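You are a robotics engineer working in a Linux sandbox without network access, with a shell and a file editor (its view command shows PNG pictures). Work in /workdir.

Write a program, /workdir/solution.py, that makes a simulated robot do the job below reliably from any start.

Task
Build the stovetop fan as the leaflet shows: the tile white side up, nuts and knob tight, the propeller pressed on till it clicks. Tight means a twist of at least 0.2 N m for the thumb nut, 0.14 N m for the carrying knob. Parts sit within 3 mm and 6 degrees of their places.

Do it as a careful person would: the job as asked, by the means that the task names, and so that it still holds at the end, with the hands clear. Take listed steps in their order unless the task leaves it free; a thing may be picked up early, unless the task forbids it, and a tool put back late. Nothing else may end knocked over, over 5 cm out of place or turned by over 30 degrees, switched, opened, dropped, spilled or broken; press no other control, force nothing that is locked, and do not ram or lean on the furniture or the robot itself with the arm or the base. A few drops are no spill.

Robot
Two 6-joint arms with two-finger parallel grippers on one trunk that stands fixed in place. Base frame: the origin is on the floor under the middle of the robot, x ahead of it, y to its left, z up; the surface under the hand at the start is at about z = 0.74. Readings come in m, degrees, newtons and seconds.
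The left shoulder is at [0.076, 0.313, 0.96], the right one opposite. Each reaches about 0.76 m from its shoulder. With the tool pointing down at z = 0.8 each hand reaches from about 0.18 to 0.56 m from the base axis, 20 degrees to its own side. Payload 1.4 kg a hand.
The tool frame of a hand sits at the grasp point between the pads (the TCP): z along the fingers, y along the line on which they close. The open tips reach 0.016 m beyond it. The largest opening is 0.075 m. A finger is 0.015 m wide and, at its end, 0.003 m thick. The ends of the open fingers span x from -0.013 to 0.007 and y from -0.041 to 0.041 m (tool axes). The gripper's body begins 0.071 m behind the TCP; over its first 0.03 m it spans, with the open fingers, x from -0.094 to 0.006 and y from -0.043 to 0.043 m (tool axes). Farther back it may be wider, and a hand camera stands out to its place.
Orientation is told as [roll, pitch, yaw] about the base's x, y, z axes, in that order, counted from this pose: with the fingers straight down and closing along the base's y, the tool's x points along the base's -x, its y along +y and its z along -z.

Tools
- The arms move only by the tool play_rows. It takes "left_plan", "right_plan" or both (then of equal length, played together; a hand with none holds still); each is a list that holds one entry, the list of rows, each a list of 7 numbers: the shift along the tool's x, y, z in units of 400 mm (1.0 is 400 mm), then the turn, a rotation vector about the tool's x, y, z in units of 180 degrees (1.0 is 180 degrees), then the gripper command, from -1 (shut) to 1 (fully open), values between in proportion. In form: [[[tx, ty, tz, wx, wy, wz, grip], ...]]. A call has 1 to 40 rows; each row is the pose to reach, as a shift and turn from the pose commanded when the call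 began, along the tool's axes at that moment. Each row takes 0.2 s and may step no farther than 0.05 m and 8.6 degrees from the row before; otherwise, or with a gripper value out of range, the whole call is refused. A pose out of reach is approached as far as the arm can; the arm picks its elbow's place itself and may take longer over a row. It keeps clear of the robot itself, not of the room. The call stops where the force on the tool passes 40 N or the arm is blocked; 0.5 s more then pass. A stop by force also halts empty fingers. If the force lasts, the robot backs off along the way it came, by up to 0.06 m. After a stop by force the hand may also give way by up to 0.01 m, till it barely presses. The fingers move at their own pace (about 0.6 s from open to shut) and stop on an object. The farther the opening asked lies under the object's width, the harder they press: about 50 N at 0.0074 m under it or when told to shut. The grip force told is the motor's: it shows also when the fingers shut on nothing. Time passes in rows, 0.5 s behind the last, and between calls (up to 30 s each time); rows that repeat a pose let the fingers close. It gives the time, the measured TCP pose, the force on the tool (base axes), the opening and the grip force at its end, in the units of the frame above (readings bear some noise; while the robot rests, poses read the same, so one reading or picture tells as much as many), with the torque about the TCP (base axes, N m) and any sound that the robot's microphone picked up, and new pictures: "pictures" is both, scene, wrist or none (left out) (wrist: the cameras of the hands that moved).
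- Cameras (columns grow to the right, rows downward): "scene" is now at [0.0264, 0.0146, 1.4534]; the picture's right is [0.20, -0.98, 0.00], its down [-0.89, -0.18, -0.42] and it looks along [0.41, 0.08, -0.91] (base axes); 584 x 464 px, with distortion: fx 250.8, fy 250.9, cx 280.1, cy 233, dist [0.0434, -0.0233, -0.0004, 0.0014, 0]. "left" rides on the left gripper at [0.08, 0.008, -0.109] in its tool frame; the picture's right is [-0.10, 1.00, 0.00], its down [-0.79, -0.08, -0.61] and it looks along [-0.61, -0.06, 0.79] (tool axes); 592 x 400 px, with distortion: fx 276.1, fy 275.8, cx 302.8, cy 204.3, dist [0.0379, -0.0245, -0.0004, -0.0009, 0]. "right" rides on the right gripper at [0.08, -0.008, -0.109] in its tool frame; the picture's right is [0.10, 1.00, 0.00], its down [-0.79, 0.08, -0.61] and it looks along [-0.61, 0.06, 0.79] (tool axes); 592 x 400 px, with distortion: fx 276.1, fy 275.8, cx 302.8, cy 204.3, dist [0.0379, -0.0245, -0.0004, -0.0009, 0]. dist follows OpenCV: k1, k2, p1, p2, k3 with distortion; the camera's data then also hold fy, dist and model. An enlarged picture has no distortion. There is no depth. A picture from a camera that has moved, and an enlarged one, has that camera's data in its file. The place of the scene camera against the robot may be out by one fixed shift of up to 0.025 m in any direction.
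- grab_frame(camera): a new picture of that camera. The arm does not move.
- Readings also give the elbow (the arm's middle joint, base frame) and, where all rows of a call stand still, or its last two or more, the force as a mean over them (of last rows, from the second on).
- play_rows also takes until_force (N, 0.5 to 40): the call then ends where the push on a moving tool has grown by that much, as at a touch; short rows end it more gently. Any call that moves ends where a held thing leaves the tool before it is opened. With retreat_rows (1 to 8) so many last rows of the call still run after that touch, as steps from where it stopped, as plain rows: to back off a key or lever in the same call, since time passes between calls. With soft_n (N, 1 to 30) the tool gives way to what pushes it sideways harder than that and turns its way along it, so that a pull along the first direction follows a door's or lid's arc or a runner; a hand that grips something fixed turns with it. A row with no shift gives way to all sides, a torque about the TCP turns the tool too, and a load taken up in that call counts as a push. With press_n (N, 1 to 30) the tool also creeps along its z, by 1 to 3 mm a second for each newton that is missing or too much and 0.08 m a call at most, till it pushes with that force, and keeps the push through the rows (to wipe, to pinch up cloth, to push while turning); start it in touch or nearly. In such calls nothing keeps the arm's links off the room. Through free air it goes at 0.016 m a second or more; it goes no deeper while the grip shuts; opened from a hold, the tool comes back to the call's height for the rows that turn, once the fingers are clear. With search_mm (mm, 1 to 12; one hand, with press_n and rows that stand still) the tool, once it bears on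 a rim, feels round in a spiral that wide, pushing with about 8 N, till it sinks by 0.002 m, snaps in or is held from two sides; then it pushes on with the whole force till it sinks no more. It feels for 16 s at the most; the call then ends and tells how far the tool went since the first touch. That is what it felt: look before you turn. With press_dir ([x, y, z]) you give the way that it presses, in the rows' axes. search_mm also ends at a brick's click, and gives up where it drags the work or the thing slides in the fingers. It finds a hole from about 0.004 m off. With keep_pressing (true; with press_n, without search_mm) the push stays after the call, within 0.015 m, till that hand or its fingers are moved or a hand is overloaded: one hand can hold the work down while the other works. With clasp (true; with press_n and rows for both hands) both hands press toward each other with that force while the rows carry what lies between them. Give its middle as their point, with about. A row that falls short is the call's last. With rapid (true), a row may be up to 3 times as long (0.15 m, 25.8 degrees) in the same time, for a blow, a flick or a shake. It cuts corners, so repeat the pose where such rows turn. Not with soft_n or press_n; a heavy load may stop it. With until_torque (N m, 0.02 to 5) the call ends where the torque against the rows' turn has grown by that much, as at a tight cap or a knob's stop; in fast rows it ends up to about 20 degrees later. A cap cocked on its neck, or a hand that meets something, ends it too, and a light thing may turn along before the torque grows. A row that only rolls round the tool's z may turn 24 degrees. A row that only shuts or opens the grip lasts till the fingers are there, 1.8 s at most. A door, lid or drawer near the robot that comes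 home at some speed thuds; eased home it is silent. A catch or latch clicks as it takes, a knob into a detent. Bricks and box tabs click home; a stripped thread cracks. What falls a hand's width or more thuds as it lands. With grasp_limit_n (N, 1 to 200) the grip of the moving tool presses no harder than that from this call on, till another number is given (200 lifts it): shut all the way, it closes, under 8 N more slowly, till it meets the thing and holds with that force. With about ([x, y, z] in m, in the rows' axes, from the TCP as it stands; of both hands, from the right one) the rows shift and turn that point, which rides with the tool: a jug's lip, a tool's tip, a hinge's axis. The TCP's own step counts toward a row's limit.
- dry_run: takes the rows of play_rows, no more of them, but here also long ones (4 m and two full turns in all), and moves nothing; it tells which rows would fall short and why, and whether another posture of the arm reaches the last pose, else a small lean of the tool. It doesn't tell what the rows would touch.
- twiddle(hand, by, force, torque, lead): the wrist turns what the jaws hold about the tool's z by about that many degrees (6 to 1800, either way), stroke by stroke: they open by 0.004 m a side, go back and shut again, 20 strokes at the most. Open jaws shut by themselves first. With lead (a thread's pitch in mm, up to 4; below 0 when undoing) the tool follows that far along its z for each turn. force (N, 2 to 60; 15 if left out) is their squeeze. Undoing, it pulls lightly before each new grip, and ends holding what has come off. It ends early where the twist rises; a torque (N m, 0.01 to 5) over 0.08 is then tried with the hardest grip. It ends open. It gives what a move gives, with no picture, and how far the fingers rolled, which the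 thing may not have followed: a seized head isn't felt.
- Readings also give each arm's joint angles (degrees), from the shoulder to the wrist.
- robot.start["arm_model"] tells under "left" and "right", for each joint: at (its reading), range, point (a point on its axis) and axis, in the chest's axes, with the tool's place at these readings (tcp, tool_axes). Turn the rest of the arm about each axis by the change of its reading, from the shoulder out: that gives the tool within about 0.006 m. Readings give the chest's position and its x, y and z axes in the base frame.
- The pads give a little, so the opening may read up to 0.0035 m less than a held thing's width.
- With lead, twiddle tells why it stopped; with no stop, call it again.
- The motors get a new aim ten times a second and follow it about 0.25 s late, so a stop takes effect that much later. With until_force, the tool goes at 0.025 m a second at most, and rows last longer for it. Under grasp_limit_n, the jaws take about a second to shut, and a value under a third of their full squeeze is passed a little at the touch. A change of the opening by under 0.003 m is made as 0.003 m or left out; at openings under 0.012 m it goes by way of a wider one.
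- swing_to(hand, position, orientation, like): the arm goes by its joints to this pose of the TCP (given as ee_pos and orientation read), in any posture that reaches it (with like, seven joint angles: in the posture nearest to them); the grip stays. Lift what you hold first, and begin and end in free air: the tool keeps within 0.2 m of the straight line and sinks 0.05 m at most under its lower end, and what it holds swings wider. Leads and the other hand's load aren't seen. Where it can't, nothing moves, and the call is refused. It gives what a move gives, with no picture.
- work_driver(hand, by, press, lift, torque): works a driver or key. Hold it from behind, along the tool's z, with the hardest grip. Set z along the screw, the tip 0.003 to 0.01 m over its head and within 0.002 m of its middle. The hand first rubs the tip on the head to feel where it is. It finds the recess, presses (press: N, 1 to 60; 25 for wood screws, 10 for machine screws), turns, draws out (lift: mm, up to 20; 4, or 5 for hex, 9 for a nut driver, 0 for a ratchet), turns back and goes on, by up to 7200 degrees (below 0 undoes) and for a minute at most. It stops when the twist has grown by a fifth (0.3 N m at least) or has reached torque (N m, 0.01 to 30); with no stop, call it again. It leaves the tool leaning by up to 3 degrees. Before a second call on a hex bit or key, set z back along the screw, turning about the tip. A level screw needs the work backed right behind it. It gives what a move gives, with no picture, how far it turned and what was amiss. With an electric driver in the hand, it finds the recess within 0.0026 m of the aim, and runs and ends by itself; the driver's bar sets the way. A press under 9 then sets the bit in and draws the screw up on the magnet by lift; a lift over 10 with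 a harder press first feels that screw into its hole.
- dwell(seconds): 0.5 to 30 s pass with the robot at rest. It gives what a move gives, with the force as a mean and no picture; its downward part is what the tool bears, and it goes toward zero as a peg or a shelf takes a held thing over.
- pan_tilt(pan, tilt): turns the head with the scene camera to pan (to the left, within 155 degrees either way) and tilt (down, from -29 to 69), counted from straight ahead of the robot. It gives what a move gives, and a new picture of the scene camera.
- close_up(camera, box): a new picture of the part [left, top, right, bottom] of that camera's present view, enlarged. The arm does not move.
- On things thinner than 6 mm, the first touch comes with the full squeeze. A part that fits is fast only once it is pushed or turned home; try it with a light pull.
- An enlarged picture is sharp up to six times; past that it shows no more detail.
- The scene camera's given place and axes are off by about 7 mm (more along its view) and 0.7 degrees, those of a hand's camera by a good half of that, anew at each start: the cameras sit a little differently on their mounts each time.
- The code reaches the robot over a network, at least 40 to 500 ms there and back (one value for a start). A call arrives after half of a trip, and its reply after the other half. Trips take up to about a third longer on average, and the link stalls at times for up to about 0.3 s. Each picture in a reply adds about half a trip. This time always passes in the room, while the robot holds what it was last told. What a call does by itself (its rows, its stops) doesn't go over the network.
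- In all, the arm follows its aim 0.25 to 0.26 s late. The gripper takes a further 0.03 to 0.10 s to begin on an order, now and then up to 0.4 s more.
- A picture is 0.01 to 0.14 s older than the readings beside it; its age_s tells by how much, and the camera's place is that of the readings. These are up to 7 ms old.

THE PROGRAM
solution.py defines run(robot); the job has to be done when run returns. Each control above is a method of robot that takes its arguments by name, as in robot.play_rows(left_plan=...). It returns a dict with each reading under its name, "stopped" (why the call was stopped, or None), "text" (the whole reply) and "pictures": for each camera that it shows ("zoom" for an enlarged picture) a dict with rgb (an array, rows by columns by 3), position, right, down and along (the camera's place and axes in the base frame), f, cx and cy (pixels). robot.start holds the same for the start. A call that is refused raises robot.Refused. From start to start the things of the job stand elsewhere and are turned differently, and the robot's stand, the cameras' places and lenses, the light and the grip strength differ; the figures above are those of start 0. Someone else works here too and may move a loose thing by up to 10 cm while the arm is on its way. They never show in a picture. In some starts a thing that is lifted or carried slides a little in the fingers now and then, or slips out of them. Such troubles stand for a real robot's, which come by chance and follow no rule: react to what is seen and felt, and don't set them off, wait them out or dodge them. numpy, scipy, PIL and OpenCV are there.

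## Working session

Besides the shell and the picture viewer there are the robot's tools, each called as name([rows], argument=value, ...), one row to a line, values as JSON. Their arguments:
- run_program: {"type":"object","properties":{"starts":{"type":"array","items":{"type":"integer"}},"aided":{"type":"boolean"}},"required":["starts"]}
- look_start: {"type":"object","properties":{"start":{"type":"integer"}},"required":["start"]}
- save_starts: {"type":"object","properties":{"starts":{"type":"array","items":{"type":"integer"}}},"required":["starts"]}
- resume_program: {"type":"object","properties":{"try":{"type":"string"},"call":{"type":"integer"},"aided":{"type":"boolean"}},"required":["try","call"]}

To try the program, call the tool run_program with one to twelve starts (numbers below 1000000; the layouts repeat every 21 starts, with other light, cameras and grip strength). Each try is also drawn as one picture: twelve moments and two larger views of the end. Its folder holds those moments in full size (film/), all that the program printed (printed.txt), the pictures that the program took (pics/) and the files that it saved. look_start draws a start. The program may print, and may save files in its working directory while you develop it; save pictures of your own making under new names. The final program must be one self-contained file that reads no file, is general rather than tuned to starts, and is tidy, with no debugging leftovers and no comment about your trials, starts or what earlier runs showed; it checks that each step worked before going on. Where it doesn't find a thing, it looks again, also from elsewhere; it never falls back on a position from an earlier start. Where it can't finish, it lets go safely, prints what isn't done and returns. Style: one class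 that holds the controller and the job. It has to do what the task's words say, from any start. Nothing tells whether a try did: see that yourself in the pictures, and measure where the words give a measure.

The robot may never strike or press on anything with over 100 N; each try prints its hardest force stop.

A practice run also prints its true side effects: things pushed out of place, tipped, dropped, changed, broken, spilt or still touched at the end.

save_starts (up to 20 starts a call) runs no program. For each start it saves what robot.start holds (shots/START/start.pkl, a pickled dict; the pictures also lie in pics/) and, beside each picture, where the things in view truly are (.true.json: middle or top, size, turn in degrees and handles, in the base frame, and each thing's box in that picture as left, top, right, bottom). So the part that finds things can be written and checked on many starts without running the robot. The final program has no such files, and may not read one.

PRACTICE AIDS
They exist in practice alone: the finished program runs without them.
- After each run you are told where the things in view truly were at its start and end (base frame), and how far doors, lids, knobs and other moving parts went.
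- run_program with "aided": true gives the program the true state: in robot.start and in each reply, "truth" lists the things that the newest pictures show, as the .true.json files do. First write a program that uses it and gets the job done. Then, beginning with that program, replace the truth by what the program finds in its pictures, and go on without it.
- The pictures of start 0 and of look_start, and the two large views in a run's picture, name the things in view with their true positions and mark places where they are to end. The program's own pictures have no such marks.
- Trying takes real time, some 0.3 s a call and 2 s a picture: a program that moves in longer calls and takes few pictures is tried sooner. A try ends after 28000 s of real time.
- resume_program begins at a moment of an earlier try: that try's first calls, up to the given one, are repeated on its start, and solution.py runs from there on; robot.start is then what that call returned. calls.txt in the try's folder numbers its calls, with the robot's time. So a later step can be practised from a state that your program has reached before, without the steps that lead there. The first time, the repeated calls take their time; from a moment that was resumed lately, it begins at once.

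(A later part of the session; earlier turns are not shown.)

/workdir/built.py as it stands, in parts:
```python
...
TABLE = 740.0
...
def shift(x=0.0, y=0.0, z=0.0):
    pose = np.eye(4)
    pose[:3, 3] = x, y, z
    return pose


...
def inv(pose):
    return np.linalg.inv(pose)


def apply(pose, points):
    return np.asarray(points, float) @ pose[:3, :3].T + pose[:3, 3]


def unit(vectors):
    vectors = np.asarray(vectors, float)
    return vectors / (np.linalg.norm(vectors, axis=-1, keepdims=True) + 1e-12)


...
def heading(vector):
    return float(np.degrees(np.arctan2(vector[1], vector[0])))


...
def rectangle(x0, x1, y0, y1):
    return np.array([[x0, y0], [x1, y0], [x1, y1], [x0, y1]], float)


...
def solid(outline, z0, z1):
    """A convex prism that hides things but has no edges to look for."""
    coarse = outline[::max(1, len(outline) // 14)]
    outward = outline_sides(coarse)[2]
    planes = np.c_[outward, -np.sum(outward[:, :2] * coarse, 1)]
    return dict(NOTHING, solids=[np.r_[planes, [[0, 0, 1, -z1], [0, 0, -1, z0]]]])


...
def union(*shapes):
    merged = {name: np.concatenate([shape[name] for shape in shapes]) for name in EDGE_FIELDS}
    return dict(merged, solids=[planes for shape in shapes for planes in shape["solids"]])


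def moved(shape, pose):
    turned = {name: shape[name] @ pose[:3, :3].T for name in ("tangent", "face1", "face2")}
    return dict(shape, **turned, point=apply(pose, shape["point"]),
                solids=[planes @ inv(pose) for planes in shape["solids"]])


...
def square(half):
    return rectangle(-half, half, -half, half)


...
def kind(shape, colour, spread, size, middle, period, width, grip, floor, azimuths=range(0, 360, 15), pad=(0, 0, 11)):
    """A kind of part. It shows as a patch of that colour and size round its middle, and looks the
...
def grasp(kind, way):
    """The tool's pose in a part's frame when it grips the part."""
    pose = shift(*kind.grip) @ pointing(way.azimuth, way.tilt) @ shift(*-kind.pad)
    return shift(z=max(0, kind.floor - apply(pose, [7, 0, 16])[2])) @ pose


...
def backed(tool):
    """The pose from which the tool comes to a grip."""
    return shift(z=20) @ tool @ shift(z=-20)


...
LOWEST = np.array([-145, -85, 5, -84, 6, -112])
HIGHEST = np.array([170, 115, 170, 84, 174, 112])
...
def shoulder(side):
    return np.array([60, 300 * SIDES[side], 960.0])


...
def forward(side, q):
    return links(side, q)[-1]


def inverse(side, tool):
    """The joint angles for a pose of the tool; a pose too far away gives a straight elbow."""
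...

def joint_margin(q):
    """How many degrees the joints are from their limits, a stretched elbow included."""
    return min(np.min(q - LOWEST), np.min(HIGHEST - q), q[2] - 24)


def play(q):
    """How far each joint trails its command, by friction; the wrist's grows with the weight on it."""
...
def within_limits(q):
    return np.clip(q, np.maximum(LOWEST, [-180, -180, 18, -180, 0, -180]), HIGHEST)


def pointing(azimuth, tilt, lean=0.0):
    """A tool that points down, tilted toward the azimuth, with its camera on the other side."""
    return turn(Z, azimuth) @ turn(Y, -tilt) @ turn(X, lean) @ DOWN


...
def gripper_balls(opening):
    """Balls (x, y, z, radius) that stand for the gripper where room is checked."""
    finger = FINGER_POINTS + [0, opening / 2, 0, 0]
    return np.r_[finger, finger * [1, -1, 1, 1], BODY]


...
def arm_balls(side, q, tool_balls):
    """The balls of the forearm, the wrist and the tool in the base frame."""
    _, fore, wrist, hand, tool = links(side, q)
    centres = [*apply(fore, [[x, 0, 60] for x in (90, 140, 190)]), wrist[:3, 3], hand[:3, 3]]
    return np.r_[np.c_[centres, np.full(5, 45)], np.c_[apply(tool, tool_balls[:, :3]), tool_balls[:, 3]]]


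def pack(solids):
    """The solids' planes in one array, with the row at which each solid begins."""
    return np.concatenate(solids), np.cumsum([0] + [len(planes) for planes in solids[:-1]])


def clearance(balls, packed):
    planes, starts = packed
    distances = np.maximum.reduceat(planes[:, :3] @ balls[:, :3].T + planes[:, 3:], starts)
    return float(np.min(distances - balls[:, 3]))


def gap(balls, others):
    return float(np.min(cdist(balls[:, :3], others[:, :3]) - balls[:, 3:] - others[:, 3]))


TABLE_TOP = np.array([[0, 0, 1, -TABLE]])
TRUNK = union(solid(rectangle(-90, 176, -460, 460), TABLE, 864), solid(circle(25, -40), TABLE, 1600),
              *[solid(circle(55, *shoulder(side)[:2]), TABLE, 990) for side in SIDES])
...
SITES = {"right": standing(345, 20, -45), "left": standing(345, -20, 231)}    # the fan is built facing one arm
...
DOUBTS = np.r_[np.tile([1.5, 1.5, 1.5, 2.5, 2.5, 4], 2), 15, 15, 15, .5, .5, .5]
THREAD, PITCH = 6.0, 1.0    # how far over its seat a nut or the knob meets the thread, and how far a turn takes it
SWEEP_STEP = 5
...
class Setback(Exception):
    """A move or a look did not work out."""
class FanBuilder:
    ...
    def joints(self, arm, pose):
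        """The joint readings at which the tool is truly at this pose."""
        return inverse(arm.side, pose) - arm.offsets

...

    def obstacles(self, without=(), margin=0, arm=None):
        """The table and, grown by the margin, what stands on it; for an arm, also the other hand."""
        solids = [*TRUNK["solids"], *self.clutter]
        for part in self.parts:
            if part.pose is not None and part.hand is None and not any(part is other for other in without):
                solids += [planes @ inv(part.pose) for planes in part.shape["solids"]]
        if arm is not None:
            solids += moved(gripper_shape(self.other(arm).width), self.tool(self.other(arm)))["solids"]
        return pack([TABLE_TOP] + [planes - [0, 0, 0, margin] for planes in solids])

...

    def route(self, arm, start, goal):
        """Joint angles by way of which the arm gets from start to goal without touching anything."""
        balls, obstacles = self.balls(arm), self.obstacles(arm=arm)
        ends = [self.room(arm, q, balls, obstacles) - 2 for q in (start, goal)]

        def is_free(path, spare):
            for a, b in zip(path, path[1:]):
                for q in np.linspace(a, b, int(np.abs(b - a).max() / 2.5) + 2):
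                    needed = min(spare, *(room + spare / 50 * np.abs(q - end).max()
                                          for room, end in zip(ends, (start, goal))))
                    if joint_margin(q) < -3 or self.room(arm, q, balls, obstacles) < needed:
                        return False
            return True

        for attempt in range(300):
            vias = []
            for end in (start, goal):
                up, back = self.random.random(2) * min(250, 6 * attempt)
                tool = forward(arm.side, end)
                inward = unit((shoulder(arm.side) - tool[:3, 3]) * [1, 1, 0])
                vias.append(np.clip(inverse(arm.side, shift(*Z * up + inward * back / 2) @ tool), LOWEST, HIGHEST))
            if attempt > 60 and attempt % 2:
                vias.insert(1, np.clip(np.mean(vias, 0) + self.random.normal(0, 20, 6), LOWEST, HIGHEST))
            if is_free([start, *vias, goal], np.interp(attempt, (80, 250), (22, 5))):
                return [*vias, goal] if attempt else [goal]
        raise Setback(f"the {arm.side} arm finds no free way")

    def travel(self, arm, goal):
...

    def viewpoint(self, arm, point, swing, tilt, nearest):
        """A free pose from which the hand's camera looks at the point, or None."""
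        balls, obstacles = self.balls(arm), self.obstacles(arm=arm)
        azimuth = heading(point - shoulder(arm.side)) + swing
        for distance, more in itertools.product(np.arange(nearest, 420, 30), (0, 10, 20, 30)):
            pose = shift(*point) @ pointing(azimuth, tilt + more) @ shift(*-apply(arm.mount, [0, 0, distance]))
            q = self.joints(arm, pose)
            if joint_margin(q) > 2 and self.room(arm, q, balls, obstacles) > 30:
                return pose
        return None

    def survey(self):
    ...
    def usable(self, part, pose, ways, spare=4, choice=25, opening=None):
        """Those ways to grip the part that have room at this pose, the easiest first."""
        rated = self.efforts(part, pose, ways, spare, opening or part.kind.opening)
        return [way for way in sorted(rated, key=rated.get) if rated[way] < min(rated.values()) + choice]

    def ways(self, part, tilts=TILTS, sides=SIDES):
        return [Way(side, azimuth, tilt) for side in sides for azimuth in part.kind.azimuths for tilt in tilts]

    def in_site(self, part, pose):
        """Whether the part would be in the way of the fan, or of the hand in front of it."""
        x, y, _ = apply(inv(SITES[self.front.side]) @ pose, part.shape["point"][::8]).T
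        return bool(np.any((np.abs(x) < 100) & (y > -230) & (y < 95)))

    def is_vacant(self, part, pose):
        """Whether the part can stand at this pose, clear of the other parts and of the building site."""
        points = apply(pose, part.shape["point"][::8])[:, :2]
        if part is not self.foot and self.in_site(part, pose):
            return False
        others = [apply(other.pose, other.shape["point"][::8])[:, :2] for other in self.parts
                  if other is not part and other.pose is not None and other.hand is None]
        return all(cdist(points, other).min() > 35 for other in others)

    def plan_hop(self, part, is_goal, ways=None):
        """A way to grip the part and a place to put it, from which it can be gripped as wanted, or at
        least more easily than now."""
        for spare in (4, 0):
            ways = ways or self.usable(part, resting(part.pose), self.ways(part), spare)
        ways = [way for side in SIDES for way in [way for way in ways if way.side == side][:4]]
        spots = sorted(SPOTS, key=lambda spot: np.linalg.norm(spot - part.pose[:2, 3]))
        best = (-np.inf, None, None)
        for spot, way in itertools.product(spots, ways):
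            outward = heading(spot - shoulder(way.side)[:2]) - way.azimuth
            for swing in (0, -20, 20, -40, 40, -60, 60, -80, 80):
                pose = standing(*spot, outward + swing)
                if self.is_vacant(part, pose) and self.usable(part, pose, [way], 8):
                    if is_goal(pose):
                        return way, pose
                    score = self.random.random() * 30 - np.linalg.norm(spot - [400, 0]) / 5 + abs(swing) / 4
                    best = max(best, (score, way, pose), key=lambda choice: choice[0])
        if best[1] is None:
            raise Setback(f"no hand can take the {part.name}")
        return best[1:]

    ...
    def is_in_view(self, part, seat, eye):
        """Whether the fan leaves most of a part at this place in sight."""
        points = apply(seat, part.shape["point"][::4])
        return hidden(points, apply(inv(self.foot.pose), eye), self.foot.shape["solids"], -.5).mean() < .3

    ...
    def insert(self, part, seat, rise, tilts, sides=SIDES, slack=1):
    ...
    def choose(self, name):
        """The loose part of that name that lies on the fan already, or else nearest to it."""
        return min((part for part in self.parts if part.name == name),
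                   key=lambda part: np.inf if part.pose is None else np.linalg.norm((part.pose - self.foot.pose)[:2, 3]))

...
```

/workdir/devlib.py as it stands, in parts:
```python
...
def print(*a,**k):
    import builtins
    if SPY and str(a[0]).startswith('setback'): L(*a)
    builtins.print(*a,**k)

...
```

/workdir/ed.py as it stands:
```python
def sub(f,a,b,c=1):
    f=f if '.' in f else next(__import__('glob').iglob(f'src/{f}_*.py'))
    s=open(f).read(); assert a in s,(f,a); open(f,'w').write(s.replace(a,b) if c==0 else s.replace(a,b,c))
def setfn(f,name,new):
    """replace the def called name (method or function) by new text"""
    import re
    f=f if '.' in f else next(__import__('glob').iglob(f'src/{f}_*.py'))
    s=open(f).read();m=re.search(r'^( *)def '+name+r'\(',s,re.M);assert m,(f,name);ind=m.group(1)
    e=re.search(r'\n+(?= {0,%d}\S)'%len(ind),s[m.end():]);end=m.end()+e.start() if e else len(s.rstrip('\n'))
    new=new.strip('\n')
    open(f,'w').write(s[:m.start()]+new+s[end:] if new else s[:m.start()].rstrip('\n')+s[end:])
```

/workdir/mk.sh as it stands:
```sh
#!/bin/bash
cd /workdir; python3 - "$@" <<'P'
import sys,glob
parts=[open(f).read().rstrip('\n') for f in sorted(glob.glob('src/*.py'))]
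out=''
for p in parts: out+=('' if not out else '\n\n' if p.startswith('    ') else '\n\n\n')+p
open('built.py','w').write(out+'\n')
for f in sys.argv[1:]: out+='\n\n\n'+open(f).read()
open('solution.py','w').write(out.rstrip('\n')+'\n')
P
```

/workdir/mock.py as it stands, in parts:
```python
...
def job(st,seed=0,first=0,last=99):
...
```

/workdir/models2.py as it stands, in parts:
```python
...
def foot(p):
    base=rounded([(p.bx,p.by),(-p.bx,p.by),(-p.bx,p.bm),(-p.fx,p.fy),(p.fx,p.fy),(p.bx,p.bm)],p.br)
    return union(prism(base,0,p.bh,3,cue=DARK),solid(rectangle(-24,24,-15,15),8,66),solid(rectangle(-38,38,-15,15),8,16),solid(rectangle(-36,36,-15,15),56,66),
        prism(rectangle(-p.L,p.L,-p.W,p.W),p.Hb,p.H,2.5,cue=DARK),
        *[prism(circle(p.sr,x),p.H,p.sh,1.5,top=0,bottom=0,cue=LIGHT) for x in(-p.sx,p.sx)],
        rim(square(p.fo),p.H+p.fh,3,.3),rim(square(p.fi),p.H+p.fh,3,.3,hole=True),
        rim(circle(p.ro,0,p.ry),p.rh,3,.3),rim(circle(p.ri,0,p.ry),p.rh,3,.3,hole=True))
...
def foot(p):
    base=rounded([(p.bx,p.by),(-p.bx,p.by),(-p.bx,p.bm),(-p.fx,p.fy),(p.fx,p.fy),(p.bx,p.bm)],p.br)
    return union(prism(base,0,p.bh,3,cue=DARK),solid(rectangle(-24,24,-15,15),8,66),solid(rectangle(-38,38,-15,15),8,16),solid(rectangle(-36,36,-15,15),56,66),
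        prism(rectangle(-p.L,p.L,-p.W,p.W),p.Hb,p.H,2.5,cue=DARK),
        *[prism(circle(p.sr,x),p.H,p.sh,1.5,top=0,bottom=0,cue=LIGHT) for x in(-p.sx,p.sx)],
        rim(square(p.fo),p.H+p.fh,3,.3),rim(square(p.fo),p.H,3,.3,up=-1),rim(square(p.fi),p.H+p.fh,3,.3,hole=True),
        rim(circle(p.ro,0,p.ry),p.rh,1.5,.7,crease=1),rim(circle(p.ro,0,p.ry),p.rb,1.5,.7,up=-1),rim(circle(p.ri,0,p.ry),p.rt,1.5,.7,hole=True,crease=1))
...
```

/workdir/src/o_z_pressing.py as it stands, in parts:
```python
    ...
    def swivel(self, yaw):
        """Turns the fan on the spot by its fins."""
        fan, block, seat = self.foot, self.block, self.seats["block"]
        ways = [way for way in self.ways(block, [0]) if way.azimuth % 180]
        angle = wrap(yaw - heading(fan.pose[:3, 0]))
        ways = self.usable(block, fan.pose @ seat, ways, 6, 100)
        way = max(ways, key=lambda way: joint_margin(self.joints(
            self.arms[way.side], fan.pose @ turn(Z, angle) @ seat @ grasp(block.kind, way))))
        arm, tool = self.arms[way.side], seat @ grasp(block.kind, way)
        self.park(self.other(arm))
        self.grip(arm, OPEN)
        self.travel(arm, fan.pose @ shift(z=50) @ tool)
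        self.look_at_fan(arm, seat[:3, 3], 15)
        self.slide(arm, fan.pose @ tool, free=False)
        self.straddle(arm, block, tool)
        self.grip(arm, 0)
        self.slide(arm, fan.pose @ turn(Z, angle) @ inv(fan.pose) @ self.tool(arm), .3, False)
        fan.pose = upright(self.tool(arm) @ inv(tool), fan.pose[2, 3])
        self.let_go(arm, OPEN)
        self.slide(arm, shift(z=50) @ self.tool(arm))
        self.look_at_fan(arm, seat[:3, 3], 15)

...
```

```bash
cd /workdir; sed -n '/STEP 3/,$p' runs/067_start9/log.txt | grep -E "WATCH|mv . tile|MEASURE|setback|PICK" | cut -c1-175 | head -48; for s in 1 8 12; do echo; sed -n '/STEP 3/,/STEP 4/p' runs/067_start$s/log.txt | grep -E "WATCH|MEASURE|setback|TRUE" | tail -7| cut -c1-150; done
```

```text
[180 328s] PICK tile ('left', 270, 0) [448.94  88.9 ]
[193 357s]     mv l tile d [-0.  -4.4 -3.5  7.9 -0.  -0. ] err [-0.1   1.26 -0.66 -0.12  0.07 -0.01] mm [ 1.   0.6 -7.1] F [ 1.1 -1.1 -1. ] sag [ 0.2  0.6 -0.1 -0.   0.1  0.1]
[195 362s]     mv l tile d [ 14.9 -13.4  10.7   2.8  -0.4  11.2] err [-0.26 -0.06  0.21  0.01 -0.03 -0.16] mm [ 0.6  2.  -0.3] F [0. 0. 0.] sag [ 0.2  0.6  0.  -0.   0.1  0.1]
[197 362s] WATCH tile [-0.12  2.89 24.5 ] tilt [-0.5  0.3] yaw 91.7 q 0.86 fan [343.6  17.9 740.9] [-0.6 -0.5]
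[198 365s]     mv l tile d [ 1.7 -1.8  5.5 -6.4  3.5  0. ] err [-0.23  0.48  0.12 -0.03 -0.25  0.03] mm [-0.4  1.7 -3.7] F [ 0.5 -1.3 -0.9] sag [ 0.1  0.7  0.1 -0.  -0.   0.1]
[200 365s] WATCH tile [-2.45  1.09  4.21] tilt [0.8 0.5] yaw 90.4 q 0.87 fan [344.4  17.4 741.2] [-0.5 -0.3]
[201 368s]     mv l tile d [ 0.   0.   0.  -0.9 -0.3  0. ] err [-0.12  0.05 -0.08 -0.03  0.15 -0.06] mm [ 1.3  0.6 -0.1] F [ 0.7 -0.1 -0.4] sag [ 0.1  0.7  0.  -0.   0.   0.1]
[203 368s] WATCH tile [1.46 0.8  3.65] tilt [-0.2  0.5] yaw 90.4 q 0.86 fan [344.6  17.7 741. ] [-0.5 -0.4]
[204 371s]     mv l tile d [0.  1.5 0.  0.  0.  0. ] err [-0.07 -0.46 -0.02  0.07  0.05  0.01] mm [ 1.  -0.2  3.2] F [-1.6  2.  -1.8] sag [ 0.1  0.7  0.  -0.   0.   0.1]
[206 371s] WATCH tile [-1.04  0.54 -2.45] tilt [0.7 0.5] yaw 90.4 q 0.86 fan [344.6  18.3 740.8] [-0.6 -0.4]
[208 371s] WATCH tile [1.69 3.09 1.96] tilt [-2.5 -2.7] yaw 90.5 q 0.86 fan [344.7  18.4 740.8] [-0.6 -0.4]
[209 376s]     mv l tile d [ 1.2 -1.9  3.3 -2.   0.6  0.7] err [-0.22 -0.14  0.1  -0.9   0.34 -0.11] mm [ 4.3 -0.9  0.2] F [ 0.4 -0.3 -1. ] sag [ 0.1  0.7  0.  -0.   0.   0.1]
[211 376s] WATCH tile [-0.99  0.41  1.81] tilt [-4.1 -3.5] yaw 90.4 q 0.84 fan [343.7  17.  740.8] [-0.8 -0.4]
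[213 376s] WATCH tile [-0.98  0.41  1.81] tilt [-4.2 -3.6] yaw 90.4 q 0.84 fan [343.7  17.  740.8] [-0.8 -0.4]
[214 380s]     mv l tile d [ 0.6  0.2 -0.1  0.9 -0.4  0.3] err [-0.41 -0.18 -0.31 -0.41  0.41 -0.27] mm [5.8 0.1 2.1] F [ 1.2  0.4 -1.9] sag [ 0.1  0.7  0.  -0.   0.   0.1]
[216 380s] WATCH tile [-0.95 -0.6   3.28] tilt [-3.9 -3.4] yaw 90.0 q 0.86 fan [343.7  16.7 740.8] [-0.7 -0.4]
[218 380s] WATCH tile [-1.   -0.58  3.13] tilt [-4.1 -3.5] yaw 90.1 q 0.87 fan [343.7  16.7 740.9] [-0.8 -0.4]
[219 384s]     mv l tile d [ 0.6 -0.   0.6  0.4 -0.4  0.7] err [-0.55 -0.14 -0.36 -0.49  0.38 -0.52] mm [6.9 0.3 2.1] F [ 1.   1.  -2.2] sag [ 0.1  0.7  0.  -0.   0.   0.1]
[221 384s] WATCH tile [-0.99 -0.46  3.09] tilt [-4.2 -3.6] yaw 90.3 q 0.86 fan [343.1  16.7 741. ] [-0.8 -0.4]
[222 388s]     mv l tile d [-1.3  4.6 -6.4  6.  -3.7 -1.4] err [-0.01 -0.41 -0.07 -0.35  0.23  0.07] mm [ 2.4 -1.5  2.7] F [ 0.  -0.8 -0.5] sag [ 0.1  0.7  0.  -0.   0.   0.1]
[230 398s] MEASURE tile [-3.09 -1.62  2.36 -0.07 -0.14 -0.22]
[230 398s] setback: the tile does not sit in its place
[260 442s] MEASURE tile [ 2.05 -3.27  1.83  1.24 -0.06  0.02]
[260 442s] PICK tile ('left', 0, 0) [344.87  14.91]
[275 473s]     mv l tile d [-0.  -2.6 -7.1  9.7 -0.  -0. ] err [-0.03  0.81  0.39 -0.78  0.01 -0.07] mm [ 0.4  0.  -7.4] F [-0.8  0.1 -2.4] sag [ 0.2  0.4  0.1 -0.1  0.1  0.4]
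[277 475s]     mv l tile d [ 0.   1.   2.1 -2.4  1.   0.8] err [-0.03 -0.33  0.63 -0.06 -0.18 -0.23] mm [-1.8  1.6 -0.1] F [-0.6  1.6 -2.8] sag [ 0.2  0.3  0.3 -0.2  0.1  0.3]
[279 475s] WATCH tile [-2.21 -0.42 27.94] tilt [-0.  -0.6] yaw 0.3 q 0.86 fan [344.2  19.3 740.7] [-0.6 -0.4]
[280 479s]     mv l tile d [ 0.8 -1.6  5.9 -7.4  2.6  0.5] err [-0.25  0.61 -0.15  0.09 -0.32 -0.22] mm [ 0.2  1.3 -3.5] F [-1.1 -0.1 -1.7] sag [ 0.1  0.5  0.3 -0.1 -0.   0.3]
[282 479s] WATCH tile [-1.97  2.46  4.14] tilt [0.8 0.4] yaw 0.2 q 0.86 fan [344.2  17.4 740.9] [-0.5 -0.3]
[283 482s]     mv l tile d [ 0.   0.   0.  -0.8 -0.7  0. ] err [-0.14 -0.02  0.06  0.21  0.18 -0.06] mm [0.3 1.9 0. ] F [-1.4  1.2 -1.3] sag [ 0.   0.5  0.3 -0.1  0.   0.2]
[285 482s] WATCH tile [0.21 1.14 3.86] tilt [0.2 0.8] yaw 0.3 q 0.87 fan [344.5  17.9 740.9] [-0.6 -0.4]
[286 485s]     mv l tile d [ 0.   0.   0.  -0.3 -0.3  0. ] err [-0.02  0.05 -0.08  0.    0.08  0.07] mm [ 0.5 -0.  -0. ] F [-0.9  0.1 -1.5] sag [ 0.   0.5  0.3 -0.1  0.   0.3]
[288 485s] WATCH tile [1.82 0.65 3.74] tilt [-0.1  1. ] yaw 0.3 q 0.86 fan [344.9  17.9 740.6] [-0.5 -0.4]
[289 488s]     mv l tile d [0.  1.5 0.  0.  0.  0. ] err [-0.06 -0.61  0.17 -0.06 -0.   -0.03] mm [ 0.8 -0.2  3.5] F [-2.2  1.8 -1.1] sag [ 0.   0.5  0.3 -0.1  0.   0.3]
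[291 488s] WATCH tile [-0.73  0.44 -2.42] tilt [0.7 0.9] yaw 0.4 q 0.86 fan [344.5  18.8 740.4] [-0.6 -0.4]
[293 488s] WATCH tile [1.71 3.01 2.  ] tilt [-2.7 -2.3] yaw 0.3 q 0.86 fan [344.5  18.8 740.5] [-0.7 -0.4]
[294 493s]     mv l tile d [ 1.4 -1.8  3.2 -1.9  1.   1. ] err [-0.3  -0.05 -0.24 -0.5  -0.02 -0.45] mm [ 4.2 -1.   1. ] F [ 0.9 -0.4 -1.1] sag [ 0.   0.5  0.3 -0.1  0.   0.3]
[296 493s] WATCH tile [-1.01  0.13  1.85] tilt [-4.  -3.1] yaw -0.1 q 0.86 fan [343.8  17.  741.1] [-0.8 -0.3]
[298 493s] WATCH tile [-1.03  0.13  1.98] tilt [-3.9 -3.3] yaw 0.2 q 0.84 fan [343.8  17.  741. ] [-0.7 -0.3]
[299 497s]     mv l tile d [ 0.7 -0.1  0.4  0.4 -0.1  0.4] err [-0.45 -0.06 -0.25 -0.51  0.29 -0.24] mm [5.6 0.1 1.1] F [ 1.3  0.8 -1. ] sag [ 0.   0.5  0.3 -0.1  0.   0.3]
[301 497s] WATCH tile [-0.9  -0.43  2.04] tilt [-4.  -3.3] yaw -0.2 q 0.84 fan [343.3  16.8 740.8] [-0.8 -0.3]
[303 497s] WATCH tile [-0.84 -0.51  2.11] tilt [-3.9 -3.4] yaw -0.2 q 0.85 fan [343.3  16.7 740.8] [-0.7 -0.4]
[304 501s]     mv l tile d [ 0.6 -0.3  0.7  0.3 -0.2  0.7] err [-0.6   0.15 -0.66 -0.41  0.25 -0.62] mm [ 7.5 -0.1  1.3] F [ 3.  -1.2 -0.4] sag [ 0.   0.5  0.3 -0.1  0.   0.3]
[306 501s] WATCH tile [-0.92 -0.47  2.07] tilt [-4.1 -3.5] yaw -0.2 q 0.84 fan [343.3  16.6 741.4] [-0.8 -0.4]
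[307 504s]     mv l tile d [-1.3  4.4 -6.4  6.  -3.5 -1.1] err [ 0.1  -0.3  -0.19 -0.3   0.23 -0.11] mm [ 2.1 -2.1  2.4] F [-0.5  0.7 -1. ] sag [ 0.   0.5  0.3 -0.1  0.   0.3]
[315 515s] MEASURE tile [ 2.52 -3.94  1.75  0.12 -1.43 -0.46]
[315 515s] setback: the tile does not sit in its place
[345 559s] MEASURE tile [ 2.45 -4.22  2.19 -0.    0.05 -0.44]

[191 319s] WATCH tile [-0.71  1.22  1.66] tilt [-4.3 -3.7] yaw 90.1 q 0.86 fan [350.2  18.7 741.1] [ 0.  -0.2]
[193 319s] WATCH tile [-0.73  1.19  1.68] tilt [-4.3 -3.7] yaw 90.1 q 0.86 fan [350.2  18.7 741.1] [ 0.  -0.2]
[196 323s] WATCH tile [-0.88 -0.38  1.95] tilt [-4.2 -3.9] yaw 90.4 q 0.86 fan [349.7  18.6 740.6] [-0.1 -0.3]
[198 323s] WATCH tile [-0.89 -0.46  1.94] tilt [-4.2 -3.9] yaw 90.3 q 0.85 fan [349.7  18.7 740.6] [-0.1 -0.3]
[201 327s] WATCH tile [-0.85 -0.41  1.85] tilt [-4.3 -4. ] yaw 90.3 q 0.86 fan [349.3  18.7 740.7] [-0.1 -0.4]
[210 341s] MEASURE tile [-0.56 -0.11 -1.05 -1.37 -0.06 -0.16]
[211 341s] TRUE the tile [0.35, 0.014, 0.791] -45.0 therm 0,-58,15 y-73 t0 | tile -1,-1,79 y0 t0

[344 472s] WATCH tile [ 0.3  -0.14  2.1 ] tilt [ 4.3 -3.9] yaw 0.1 q 0.82 fan [353.1  20.8 740.5] [-0.1  0.1]
[346 472s] WATCH tile [ 0.3  -0.06  2.03] tilt [ 4.2 -3.9] yaw 0.1 q 0.83 fan [353.   20.7 740.6] [-0.1  0.1]
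[349 474s] WATCH tile [ 0.27 -0.74  2.15] tilt [ 4.2 -3.9] yaw 0.2 q 0.79 fan [353.2  20.5 740.6] [-0.1  0.1]
[351 474s] WATCH tile [ 0.28 -0.65  2.09] tilt [ 4.2 -3.9] yaw 0.2 q 0.78 fan [353.2  20.6 740.6] [-0.1  0.1]
[354 477s] WATCH tile [ 0.26 -0.71  2.18] tilt [ 4.2 -4.1] yaw 0.3 q 0.77 fan [353.5  20.5 740.5] [-0.1  0.2]
[363 488s] MEASURE tile [ 0.24  0.33 -0.51  0.48 -0.04 -0.18]
[364 488s] TRUE the tile [0.331, 0.007, 0.791] -45.0 therm -0,-58,15 y104 t0 | tile 1,1,79 y-180 t0

[204 305s] WATCH tile [-0.79  0.05  2.26] tilt [-4. -4.] yaw -89.2 q 0.87 fan [346.7  17.8 740.7] [-0.  -0.3]
[206 305s] WATCH tile [-0.82  0.03  2.3 ] tilt [-3.9 -3.9] yaw -89.3 q 0.87 fan [346.7  17.8 740.7] [-0.  -0.3]
[209 308s] WATCH tile [-0.67 -0.58  2.3 ] tilt [-4.3 -3.7] yaw -89.7 q 0.87 fan [346.2  17.8 740.7] [-0.  -0.4]
[211 308s] WATCH tile [-0.67 -0.5   2.32] tilt [-4.3 -3.9] yaw -89.5 q 0.87 fan [346.2  17.8 740.8] [-0.  -0.4]
[214 311s] WATCH tile [-0.69 -0.56  2.37] tilt [-4.3 -3.8] yaw -89.7 q 0.86 fan [346.   17.8 740.8] [-0.1 -0.4]
[223 323s] MEASURE tile [ 0.37  0.88 -0.97  1.33  0.04 -0.28]
[224 323s] TRUE the tile [0.332, 0.006, 0.791] -45.0 therm -1,-57,15 y-173 t0 | tile 1,-1,79 y90 t0
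```

```bash
cd /workdir; sed -n '/STEP 7/,/STEP 10/p' runs/067_start8/log.txt | grep -E "STEP|GAUGE|RUN_DOWN|TIGHTEN|MEASURE|setback|PICK|TRUE" | cut -c1-220 | head -60
```

```text
[638 819s] STEP 7 the first thumb nut cpu 98
[638 819s] PICK nut ('right', 10, 0) [ 380.66 -119.61]
[695 884s] GAUGE nut 6.17 expected 6.00 fan [353.76  21.54] -44.5
[710 971s] RUN_DOWN right 15 (10,) None T [0.06 0.07 0.03 0.06 0.08 0.08 0.03 0.08 0.06 0.03] fan [354.41  20.71] -44.5 hand [ 4.33  1.71 -0.64 -0.57]
[713 973s] GAUGE nut 4.81 expected 4.22 fan [353.09  21.01] -44.2
[728 1059s] RUN_DOWN right 15 (10,) None T [0.08 0.08 0.08 0.05 0.05 0.04 0.06 0.05 0.04 0.05] fan [353.29  20.77] -44.3 hand [ 4.54  1.92  1.11 -0.45]
[731 1061s] GAUGE nut 2.94 expected 2.86 fan [351.96  19.04] -43.9
[745 1139s] RUN_DOWN right 15 (9,) None T [0.07 0.09 0.08 0.03 0.06 0.06 0.06 0.05 0.07] fan [352.47  19.82] -43.9 hand [ 3.45  2.14  0.53 -0.34]
[748 1141s] GAUGE nut 1.56 expected 1.19 fan [350.84  20.62] -43.0
[755 1162s] RUN_DOWN right 15 (2,) None T [0.08 0.09] fan [350.69  19.66] -43.1 hand [ 1.98  0.24  0.23 -0.44]
[758 1164s] GAUGE nut 0.74 expected 1.17 fan [351.06  19.62] -42.7
[781 1188s] TIGHTEN right 15 (0.43,) 0.4460226872918518 T [0.09 0.15 0.22 0.28 0.37 0.36 0.38 0.37 0.42 0.43 0.43 0.46] fan [350.9   19.73] -42.6 hand [ -0.35  -0.24  -0.1  -29.17]
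[788 1201s] MEASURE nut [-0.68 -0.26  0.68  1.84 -0.04 -0.07]
[789 1201s] TRUE the first thumb nut [0.328, 0.005, 0.791] -44.0 therm -1,-58,15 y103 t0 | tile 0,-0,79 y-180 t0 | block 1,-4,134 y0 t0 | space 60,-1,79 y-157 t0 | space -59,-0,79 y29 t0 | nut -60,0,98 y91 t0
[789 1201s] STEP 8 the second thumb nut cpu 111
[789 1201s] PICK nut ('right', 120, 0) [ 553.87 -116.69]
[816 1239s] setback: the right arm finds no free way
[844 1278s] PICK nut ('right', 290, 0) [ 538.33 -123.67]
[884 1322s] GAUGE nut 9.93 expected 6.00 fan [342.79  23.68] -44.3
[902 1419s] RUN_DOWN right 12 (13,) None T [0.05 0.05 0.06 0.07 0.05 0.04 0.09 0.06 0.07 0.07 0.1  0.06 0.08] fan [348.46  19.6 ] -44.1 hand [-3.31 -1.91 -0.46 -0.26]
[905 1421s] GAUGE nut 3.28 expected 7.94 fan [347.52  19.18] -45.0
[923 1516s] RUN_DOWN right 12 (13,) None T [0.08 0.05 0.07 0.03 0.08 0.07 0.06 0.06 0.04 0.06 0.05 0.09 0.06] fan [349.2   17.93] -45.1 hand [-1.55 -1.74  0.   -0.2 ]
[926 1518s] GAUGE nut 1.51 expected 1.30 fan [347.84  18.12] -45.8
[934 1543s] RUN_DOWN right 12 (3,) None T [0.09 0.07 0.06] fan [349.44  17.03] -45.9 hand [-1.41 -1.72  0.33 -0.56]
[937 1544s] GAUGE nut 0.56 expected 1.05 fan [348.02  17.42] -46.3
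[952 1562s] TIGHTEN right 12 (0.43,) 0.09386072257951181 T [0.05 0.04 0.11 0.08 0.07 0.08 0.06] fan [347.65  17.09] -46.2 hand [-0.37 -0.17  0.61  6.94]
[968 1578s] TIGHTEN right 12 (0.43,) 0.06932264038390057 T [0.06 0.07 0.07 0.03 0.03 0.04 0.05] fan [346.96  17.97] -46.1 hand [-2.1   0.17  0.89  8.3 ]
[984 1594s] TIGHTEN right 12 (0.43,) 0.08087960834316883 T [0.03 0.06 0.05 0.   0.07 0.07 0.09] fan [347.99  17.13] -46.5 hand [0.14 0.1  0.06 8.08]
[1000 1610s] TIGHTEN right 12 (0.43,) 0.07355273320880681 T [0.01 0.06 0.08 0.07 0.05 0.06 0.03] fan [347.89  18.11] -46.1 hand [ 0.14 -0.45  1.23  7.82]
[1016 1626s] TIGHTEN right 12 (0.43,) 0.09496700942583775 T [0.05 0.04 0.07 0.06 0.04 0.11 0.08] fan [347.72  17.03] -46.6 hand [0.51 0.49 1.83 6.51]
[1032 1642s] TIGHTEN right 12 (0.43,) 0.08453892517681502 T [0.05 0.05 0.05 0.04 0.09 0.08 0.06] fan [347.51  18.13] -46.2 hand [-0.32 -0.28  0.64  6.68]
[1048 1658s] TIGHTEN right 12 (0.43,) 0.03850510672596937 T [ 0.02  0.04  0.02  0.02 -0.    0.05  0.03] fan [348.28  17.46] -46.2 hand [ 0.9  -0.25  0.71  7.47]
[1064 1674s] TIGHTEN right 12 (0.43,) 0.06520804017615159 T [0.08 0.04 0.07 0.06 0.03 0.02 0.08] fan [347.28  17.84] -46.1 hand [-0.49 -0.25  0.12  7.95]
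[1090 1696s] TIGHTEN right 12 (0.43,) 0.07978909755826094 T [0.07 0.06 0.06 0.08 0.08 0.06 0.08] fan [348.57  17.96] -46.4 hand [ 1.2  -0.83  2.16  9.05]
[1109 1714s] TIGHTEN right 12 (0.43,) 0.43600084562598695 T [0.07 0.1  0.05 0.15 0.23 0.27 0.38 0.39 0.43 0.44] fan [347.56  17.86] -46.5 hand [-0.04 -0.32  0.33 -1.44]
[1116 1729s] MEASURE nut [-0.77  1.08  0.18  2.18  0.79  3.7 ]
[1117 1729s] TRUE the second thumb nut [0.328, 0.002, 0.791] -47.0 therm -1,-57,15 y103 t0 | tile 0,1,79 y-180 t0 | block 1,-3,134 y0 t0 | space 59,-0,79 y-157 t0 | space -59,-0,79 y30 t0 | nut 59,-0,98 y-89 t0 | nut -60
[1117 1729s] STEP 9 the knob cpu 134
[1117 1729s] PICK knob ('left', 0, 10) [552.28 394.81]
[1152 1776s] GAUGE knob 6.53 expected 6.00 fan [349.63  12.01] -47.3
[1169 1859s] RUN_DOWN left 25 (6,) None T [0.07 0.03 0.07 0.01 0.05 0.04] fan [349.49  11.85] -47.3 hand [ 2.89  0.17  1.36 -0.22]
[1172 1861s] GAUGE knob 4.62 expected 4.53 fan [349.74  11.82] -47.4
[1189 1944s] RUN_DOWN left 25 (6,) None T [0.06 0.08 0.02 0.05 0.08 0.09] fan [350.07  11.96] -47.4 hand [ 2.2   1.66 -0.27 -0.38]
[1192 1946s] GAUGE knob 2.52 expected 2.62 fan [350.68  12.41] -47.4
[1205 2002s] RUN_DOWN left 25 (4,) None T [0.05 0.08 0.03 0.  ] fan [350.97  13.05] -47.2 hand [ 5.86  0.12  1.92 -0.33]
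[1208 2004s] GAUGE knob 1.13 expected 1.19 fan [351.57  14.29] -49.4
[1244 2042s] TIGHTEN left 25 (0.34,) 0.1138613610947677 T [ 0.1   0.1   0.13  0.09  0.08  0.11  0.04  0.12  0.05  0.06  0.08  0.04  0.03  0.02  0.08  0.05 -0.    0.04] fan [350.7   17.29] -49.3 hand [ 0.96  1.84 -0.76  3
[1275 2073s] TIGHTEN left 25 (0.34,) 0.1579326501488617 T [0.13 0.09 0.08 0.11 0.08 0.06 0.08 0.07 0.08 0.11 0.06 0.13 0.07 0.09 0.09 0.08 0.1  0.15 0.17] fan [350.86  17.16] -49.4 hand [ 1.51  1.27  0.03 -0.8 ]
[1294 2092s] TIGHTEN left 25 (0.34,) 0.3626541612508649 T [0.28 0.3  0.31 0.33 0.27 0.29 0.42] fan [351.1   17.52] -49.4 hand [  -3.85   -3.24   -0.52 -102.83]
[1300 2099s] MEASURE knob [ 1.1   0.11  0.93  1.08 -4.2  -5.95]
[1300 2099s] setback: the knob does not sit in its place
[1324 2132s] MEASURE knob [ 0.    0.43 -1.82  1.58 -0.61 -0.43]
[1331 2148s] GAUGE knob 0.47 expected 6.00 fan [353.18  15.77] -49.3
[1350 2171s] TIGHTEN left 23 (0.34,) 0.6056872385240621 T [0.67] fan [350.87  17.17] -49.5 hand [  -1.34   -1.86    4.85 -102.42]
[1356 2176s] MEASURE knob [ 1.04  0.12  0.88  0.89 -4.1  -2.08]
[1356 2176s] setback: the knob does not sit in its place
[1380 2209s] MEASURE knob [-0.08  0.35 -1.83  1.56 -0.34  0.01]
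[1387 2226s] GAUGE knob 0.42 expected 6.00 fan [354.21  16.54] -53.9
[1399 2243s] TIGHTEN left 23 (0.34,) 0.6709690072559129 T [0.73] fan [352.34  18.35] -53.9 hand [  -3.76   -0.26    1.37 -103.83]
[1405 2250s] MEASURE knob [ 1.09  0.17  0.99  1.62 -4.25 -2.85]
```

```bash
cd /workdir; cp -r src src_v2; cat > t.py <<'E'
from ed import *
O='src/o_a_screwing.py';P='src/o_z_pressing.py'
setfn('e','joint_margin','''
def joint_margin(q):
    """How many degrees the joints are from their limits; for the elbow, 2 mm of reach count as a degree."""
    reach = 258 * (np.cos(np.radians(5.1)) - np.cos(np.radians(q[2] - 13.8) / 2))
    return min(np.min(q - LOWEST), np.min(HIGHEST - q), q[2] - 24, reach)
''')
# ---- motion
setfn('k','obstacles','''
    def obstacles(self, without=(), margin=0, more=()):
        """The table and, grown by the margin, what stands on it."""
        solids = [*TRUNK["solids"], *self.clutter, *more]
        for part in self.parts:
            if part.pose is not None and part.hand is None and not any(part is other for other in without):
                solids += [planes @ inv(part.pose) for planes in part.shape["solids"]]
        return pack([TABLE_TOP] + [planes - [0, 0, 0, margin] for planes in solids])
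''')
setfn('k','room','''
    def room(self, arm):
        """A function that tells how much room the arm would have at given joint angles."""
        other, balls, obstacles = self.other(arm), self.balls(arm), self.obstacles()
        others = arm_balls(other.side, other.q + other.offsets, self.balls(other))

        def room_at(q):
            placed = arm_balls(arm.side, q + arm.offsets, balls)
            return min(clearance(placed, obstacles), gap(placed, others) - 45)

        return room_at
''')
setfn('k','route','''
    def route(self, arm, start, goal):
        """Joint angles by way of which the arm gets from start to goal without touching anything."""
        room = self.room(arm)
        ends = [(end, room(end) - 2) for end in (start, goal)]

        def is_free(path, spare):
            for a, b in zip(path, path[1:]):
                for q in np.linspace(a, b, int(np.abs(b - a).max() / 2.5) + 2):
                    if room(q) < min(spare, *(least + spare / 50 * np.abs(q - end).max() for end, least in ends)):
                        return False
            return True

        for attempt in range(400):
            vias = []
            for end in (start, goal):
                up, back = self.random.random(2) * min(250, 6 * attempt) * (.3 if attempt % 3 == 2 else 1)
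                tool = forward(arm.side, end)
                inward = unit((shoulder(arm.side) - tool[:3, 3]) * [1, 1, 0])
                aside = self.random.normal(0, np.clip(attempt - 30, 0, 50), 3)
                vias.append(within_limits(inverse(arm.side, shift(*Z * up + inward * back / 2 + aside) @ tool)))
            if attempt > 60 and attempt % 2:
                vias.insert(1, within_limits(np.mean(vias, 0) + self.random.normal(0, 20, 6)))
            if is_free([start, *vias, goal], np.interp(attempt, (80, 300), (22, 3))):
                return [*vias, goal] if attempt else [goal]
        raise Setback(f"the {arm.side} arm finds no free way")
''')
setfn('l','viewpoint','''
    def viewpoint(self, arm, point, swing, tilt, nearest):
        """A free pose from which the hand's camera looks at the point, or None."""
        room, azimuth = self.room(arm), heading(point - shoulder(arm.side)) + swing
        for distance, more in itertools.product(np.arange(nearest, 420, 30), (0, 10, 20, 30)):
            pose = shift(*point) @ pointing(azimuth, tilt + more) @ shift(*-apply(arm.mount, [0, 0, distance]))
            q = self.joints(arm, pose)
            if joint_margin(q) > 2 and room(q) > 30:
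                return pose
        return None
''')
# ---- handling
setfn('m','efforts','''
    def efforts(self, part, pose, ways, spare, opening, more=()):
        """For those ways to grip the part that have room at this pose, how awkward they are."""
        on_fan = [self.foot] if pose[2, 3] > TABLE + 4 else []
        obstacles, balls, rated = self.obstacles([part, *on_fan], 7, more), gripper_balls(opening), {}
        near = pack([planes for shape, place in [(part.shape, pose), *[(fan.shape, fan.pose) for fan in on_fan]]
                     for planes in moved(shape, place)["solids"]])
        for way in ways:
            arm, hold = self.arms[way.side], pose @ grasp(part.kind, way)
            q = self.joints(arm, hold)
            if joint_margin(q) <= spare:
                continue
            over = self.joints(arm, backed(hold) if on_fan else shift(z=15) @ backed(hold))
            margin = min(joint_margin(q), joint_margin(over) + 3)
            if margin > spare:
                placed, raised = (arm_balls(arm.side, angles + arm.offsets, balls) for angles in (q, over))
                if clearance(np.r_[placed, raised], obstacles) > 1.5 and clearance(placed, near) > 1.5:
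                    rated[way] = abs(way.tilt) + 2 * max(0, 20 - margin) + abs(q[5]) / 8 + abs(q[4] - 90) / 8
        return rated
''')
setfn('m','in_site','''
    def in_site(self, part, pose):
        """Whether the part would be in the way of the fan or of the hand in front of it, or be boxed in by the fan."""
        site = SITES[self.front.side]
        x, y, _ = apply(inv(site) @ pose, part.shape["point"][::8]).T
        if np.any((np.abs(x) < 100) & (y > -230) & (y < 95)):
            return True
        return np.hypot(x, y).min() < 200 and not self.efforts(part, pose, self.ways(part), 8, part.kind.opening,
                                                               moved(FAN_ROOM, site)["solids"])
''')
sub('m','''        if part is not self.foot and self.in_site(part, pose):
            return False
''','')
sub('m','''        return all(cdist(points, other).min() > 35 for other in others)''','''        return all(cdist(points, other).min() > 35 for other in others) and (part is self.foot or not self.in_site(part, pose))''')
sub('m',"if self.is_vacant(part, pose) and self.usable(part, pose, [way], 8):","if self.usable(part, pose, [way], 8) and self.is_vacant(part, pose):")
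sub('k','''THREAD, PITCH''','''FAN_ROOM = union(solid(rectangle(-85, 85, -97, 60), 0, 115), solid(square(45), 0, 210))
THREAD, PITCH''')
E
python3 t.py; ./mk.sh; time OMP_NUM_THREADS=1 python3 mock.py
```

```text
1 r cpu26 gap(86, 'block6') clip(0, 'tile3', 'withdraw') foo:l0/0 >(345,20) blo:l90/30 >(540,240) kno:r45/50 >(500,-80)
2 r cpu5 gap(85, 'foot1') clip(0, 'parts0', 'park') kno:l60/0 >(300,160) foo:r180/0 >(345,20) !!thermometer2: no hand can take the thermometer @lean_in/bring/fetch
3 r cpu39 gap(86, 'block6') clip(0, 'tile3', 'withdraw') mot:r90/10 >(500,-80) til:l90/10 >(420,120) nut:r40/0 >(380,-120) foo:l180/45 >(340,0) foo:r0/0 >(345,20) the:l150/0 >(380,240) spa:l225/40 >(540,320) kno:l135/30 >(540,160)
4 r cpu21 gap(83, 'foot1') clip(0, 'tile3', 'withdraw') foo:r180/10 >(345,20) til:l270/30 >(540,320) blo:l270/40 >(500,120)
5 r cpu21 gap(80, 'foot1') clip(0, 'tile3', 'withdraw') spa:l0/0 >(420,120) nut:l20/20 >(380,-120) foo:r180/35 >(345,20) the:r45/50 >(540,-80) blo:l90/55 >(540,240) nut:r10/50 >(540,-160)
6 r cpu221 gap(85, 'foot1') clip(0, 'tile3', 'withdraw') nut:l240/20 >(340,-160) foo:r180/0 >(345,20) the:l240/0 >(380,240) til:l90/40 >(540,80) spa:l165/35 >(540,440) blo:l0/50 >(540,320) nut:l230/30 >(500,-80) pro:r165/35 >(540,-160)
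0 l cpu516 gap(59, 'block6') clip(0, 'tile3', 'withdraw') mot:l90/0 >(380,120) nut:l200/20 >(420,-120) foo:r180/45 >(345,-20) blo:l0/20 >(500,80) blo:r90/40 >(380,-320) nut:r290/0 >(460,-120) nut:r20/0 >(500,-80) nut:r110/10 >(500,-80) nut:r50/10 >(460,-80) nut:r20/0 >(500,-80) !!nut7: the nut does not come to lie as needed @fit/insert/bring
8 r cpu24 gap(80, 'foot1') clip(0, 'tile3', 'withdraw') nut:r120/0 >(380,-120) foo:r180/20 >(345,20) the:l315/0 >(380,240) til:l90/50 >(500,-40) blo:l0/55 >(540,280)
9 r cpu31 gap(83, 'block6') clip(0, 'tile3', 'withdraw') til:l270/0 >(460,80) spa:r30/0 >(380,-160) foo:r180/10 >(345,20) the:l0/0 >(340,200) nut:r300/30 >(540,-280) kno:l180/35 >(540,160)
Still running in the background as job /tmp/bash_jobs.1000/bda65b5d47fd (pid 10470).
```

```bash
cd /workdir; kill -- -$(cat /tmp/bash_jobs.1000/bda65b5d47fd/pid); cat /tmp/bash_jobs.1000/bda65b5d47fd/stdout | tail -n +10; cat > t.py <<'E'
exec(open('mock.py').read().split("if __name__")[0])
VERB=1
b=job(0,0,0,6)
print([(p.name,p.pose[:2,3].round()) for p in b.parts])
p=b.choose('nut');seat=shift(60,0,96.6);entry=seat@shift(z=10.4)
ways=[w for w in b.ways(p,(0,10)) if b.is_in_view(p,entry,(b.foot.pose@entry@grasp(p.kind,w)@b.arms[w.side].mount)[:3,3])]
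print({tuple(w):round(v) for w,v in b.efforts(p,b.foot.pose@seat,ways,6,35).items()})
E
sed -i 's/^VERB=0/VERB=0/' mock.py; timeout 500 python3 t.py
```

```text
0 l cpu48 gap(59, 'block6') clip(0, 'tile3', 'withdraw') mot:l90/0 >(380,120) nut:l200/20 >(420,-120) foo:r180/45 >(345,-20) the:l45/40 til:l90/0 spa:l90/0 spa:l30/0 blo:l0/20 >(500,80) blo:r90/40 >(380,-320) blo:r90/0
[('foot', array([345., -20.])), ('propeller', array([ 508., -234.])), ('motor', array([380., 120.])), ('knob', array([747., 479.])), ('nut', array([ 420., -120.])), ('nut', array([ 379., -222.]))]
{('left', 40, 0): 28, ('left', 330, 0): 26}
```

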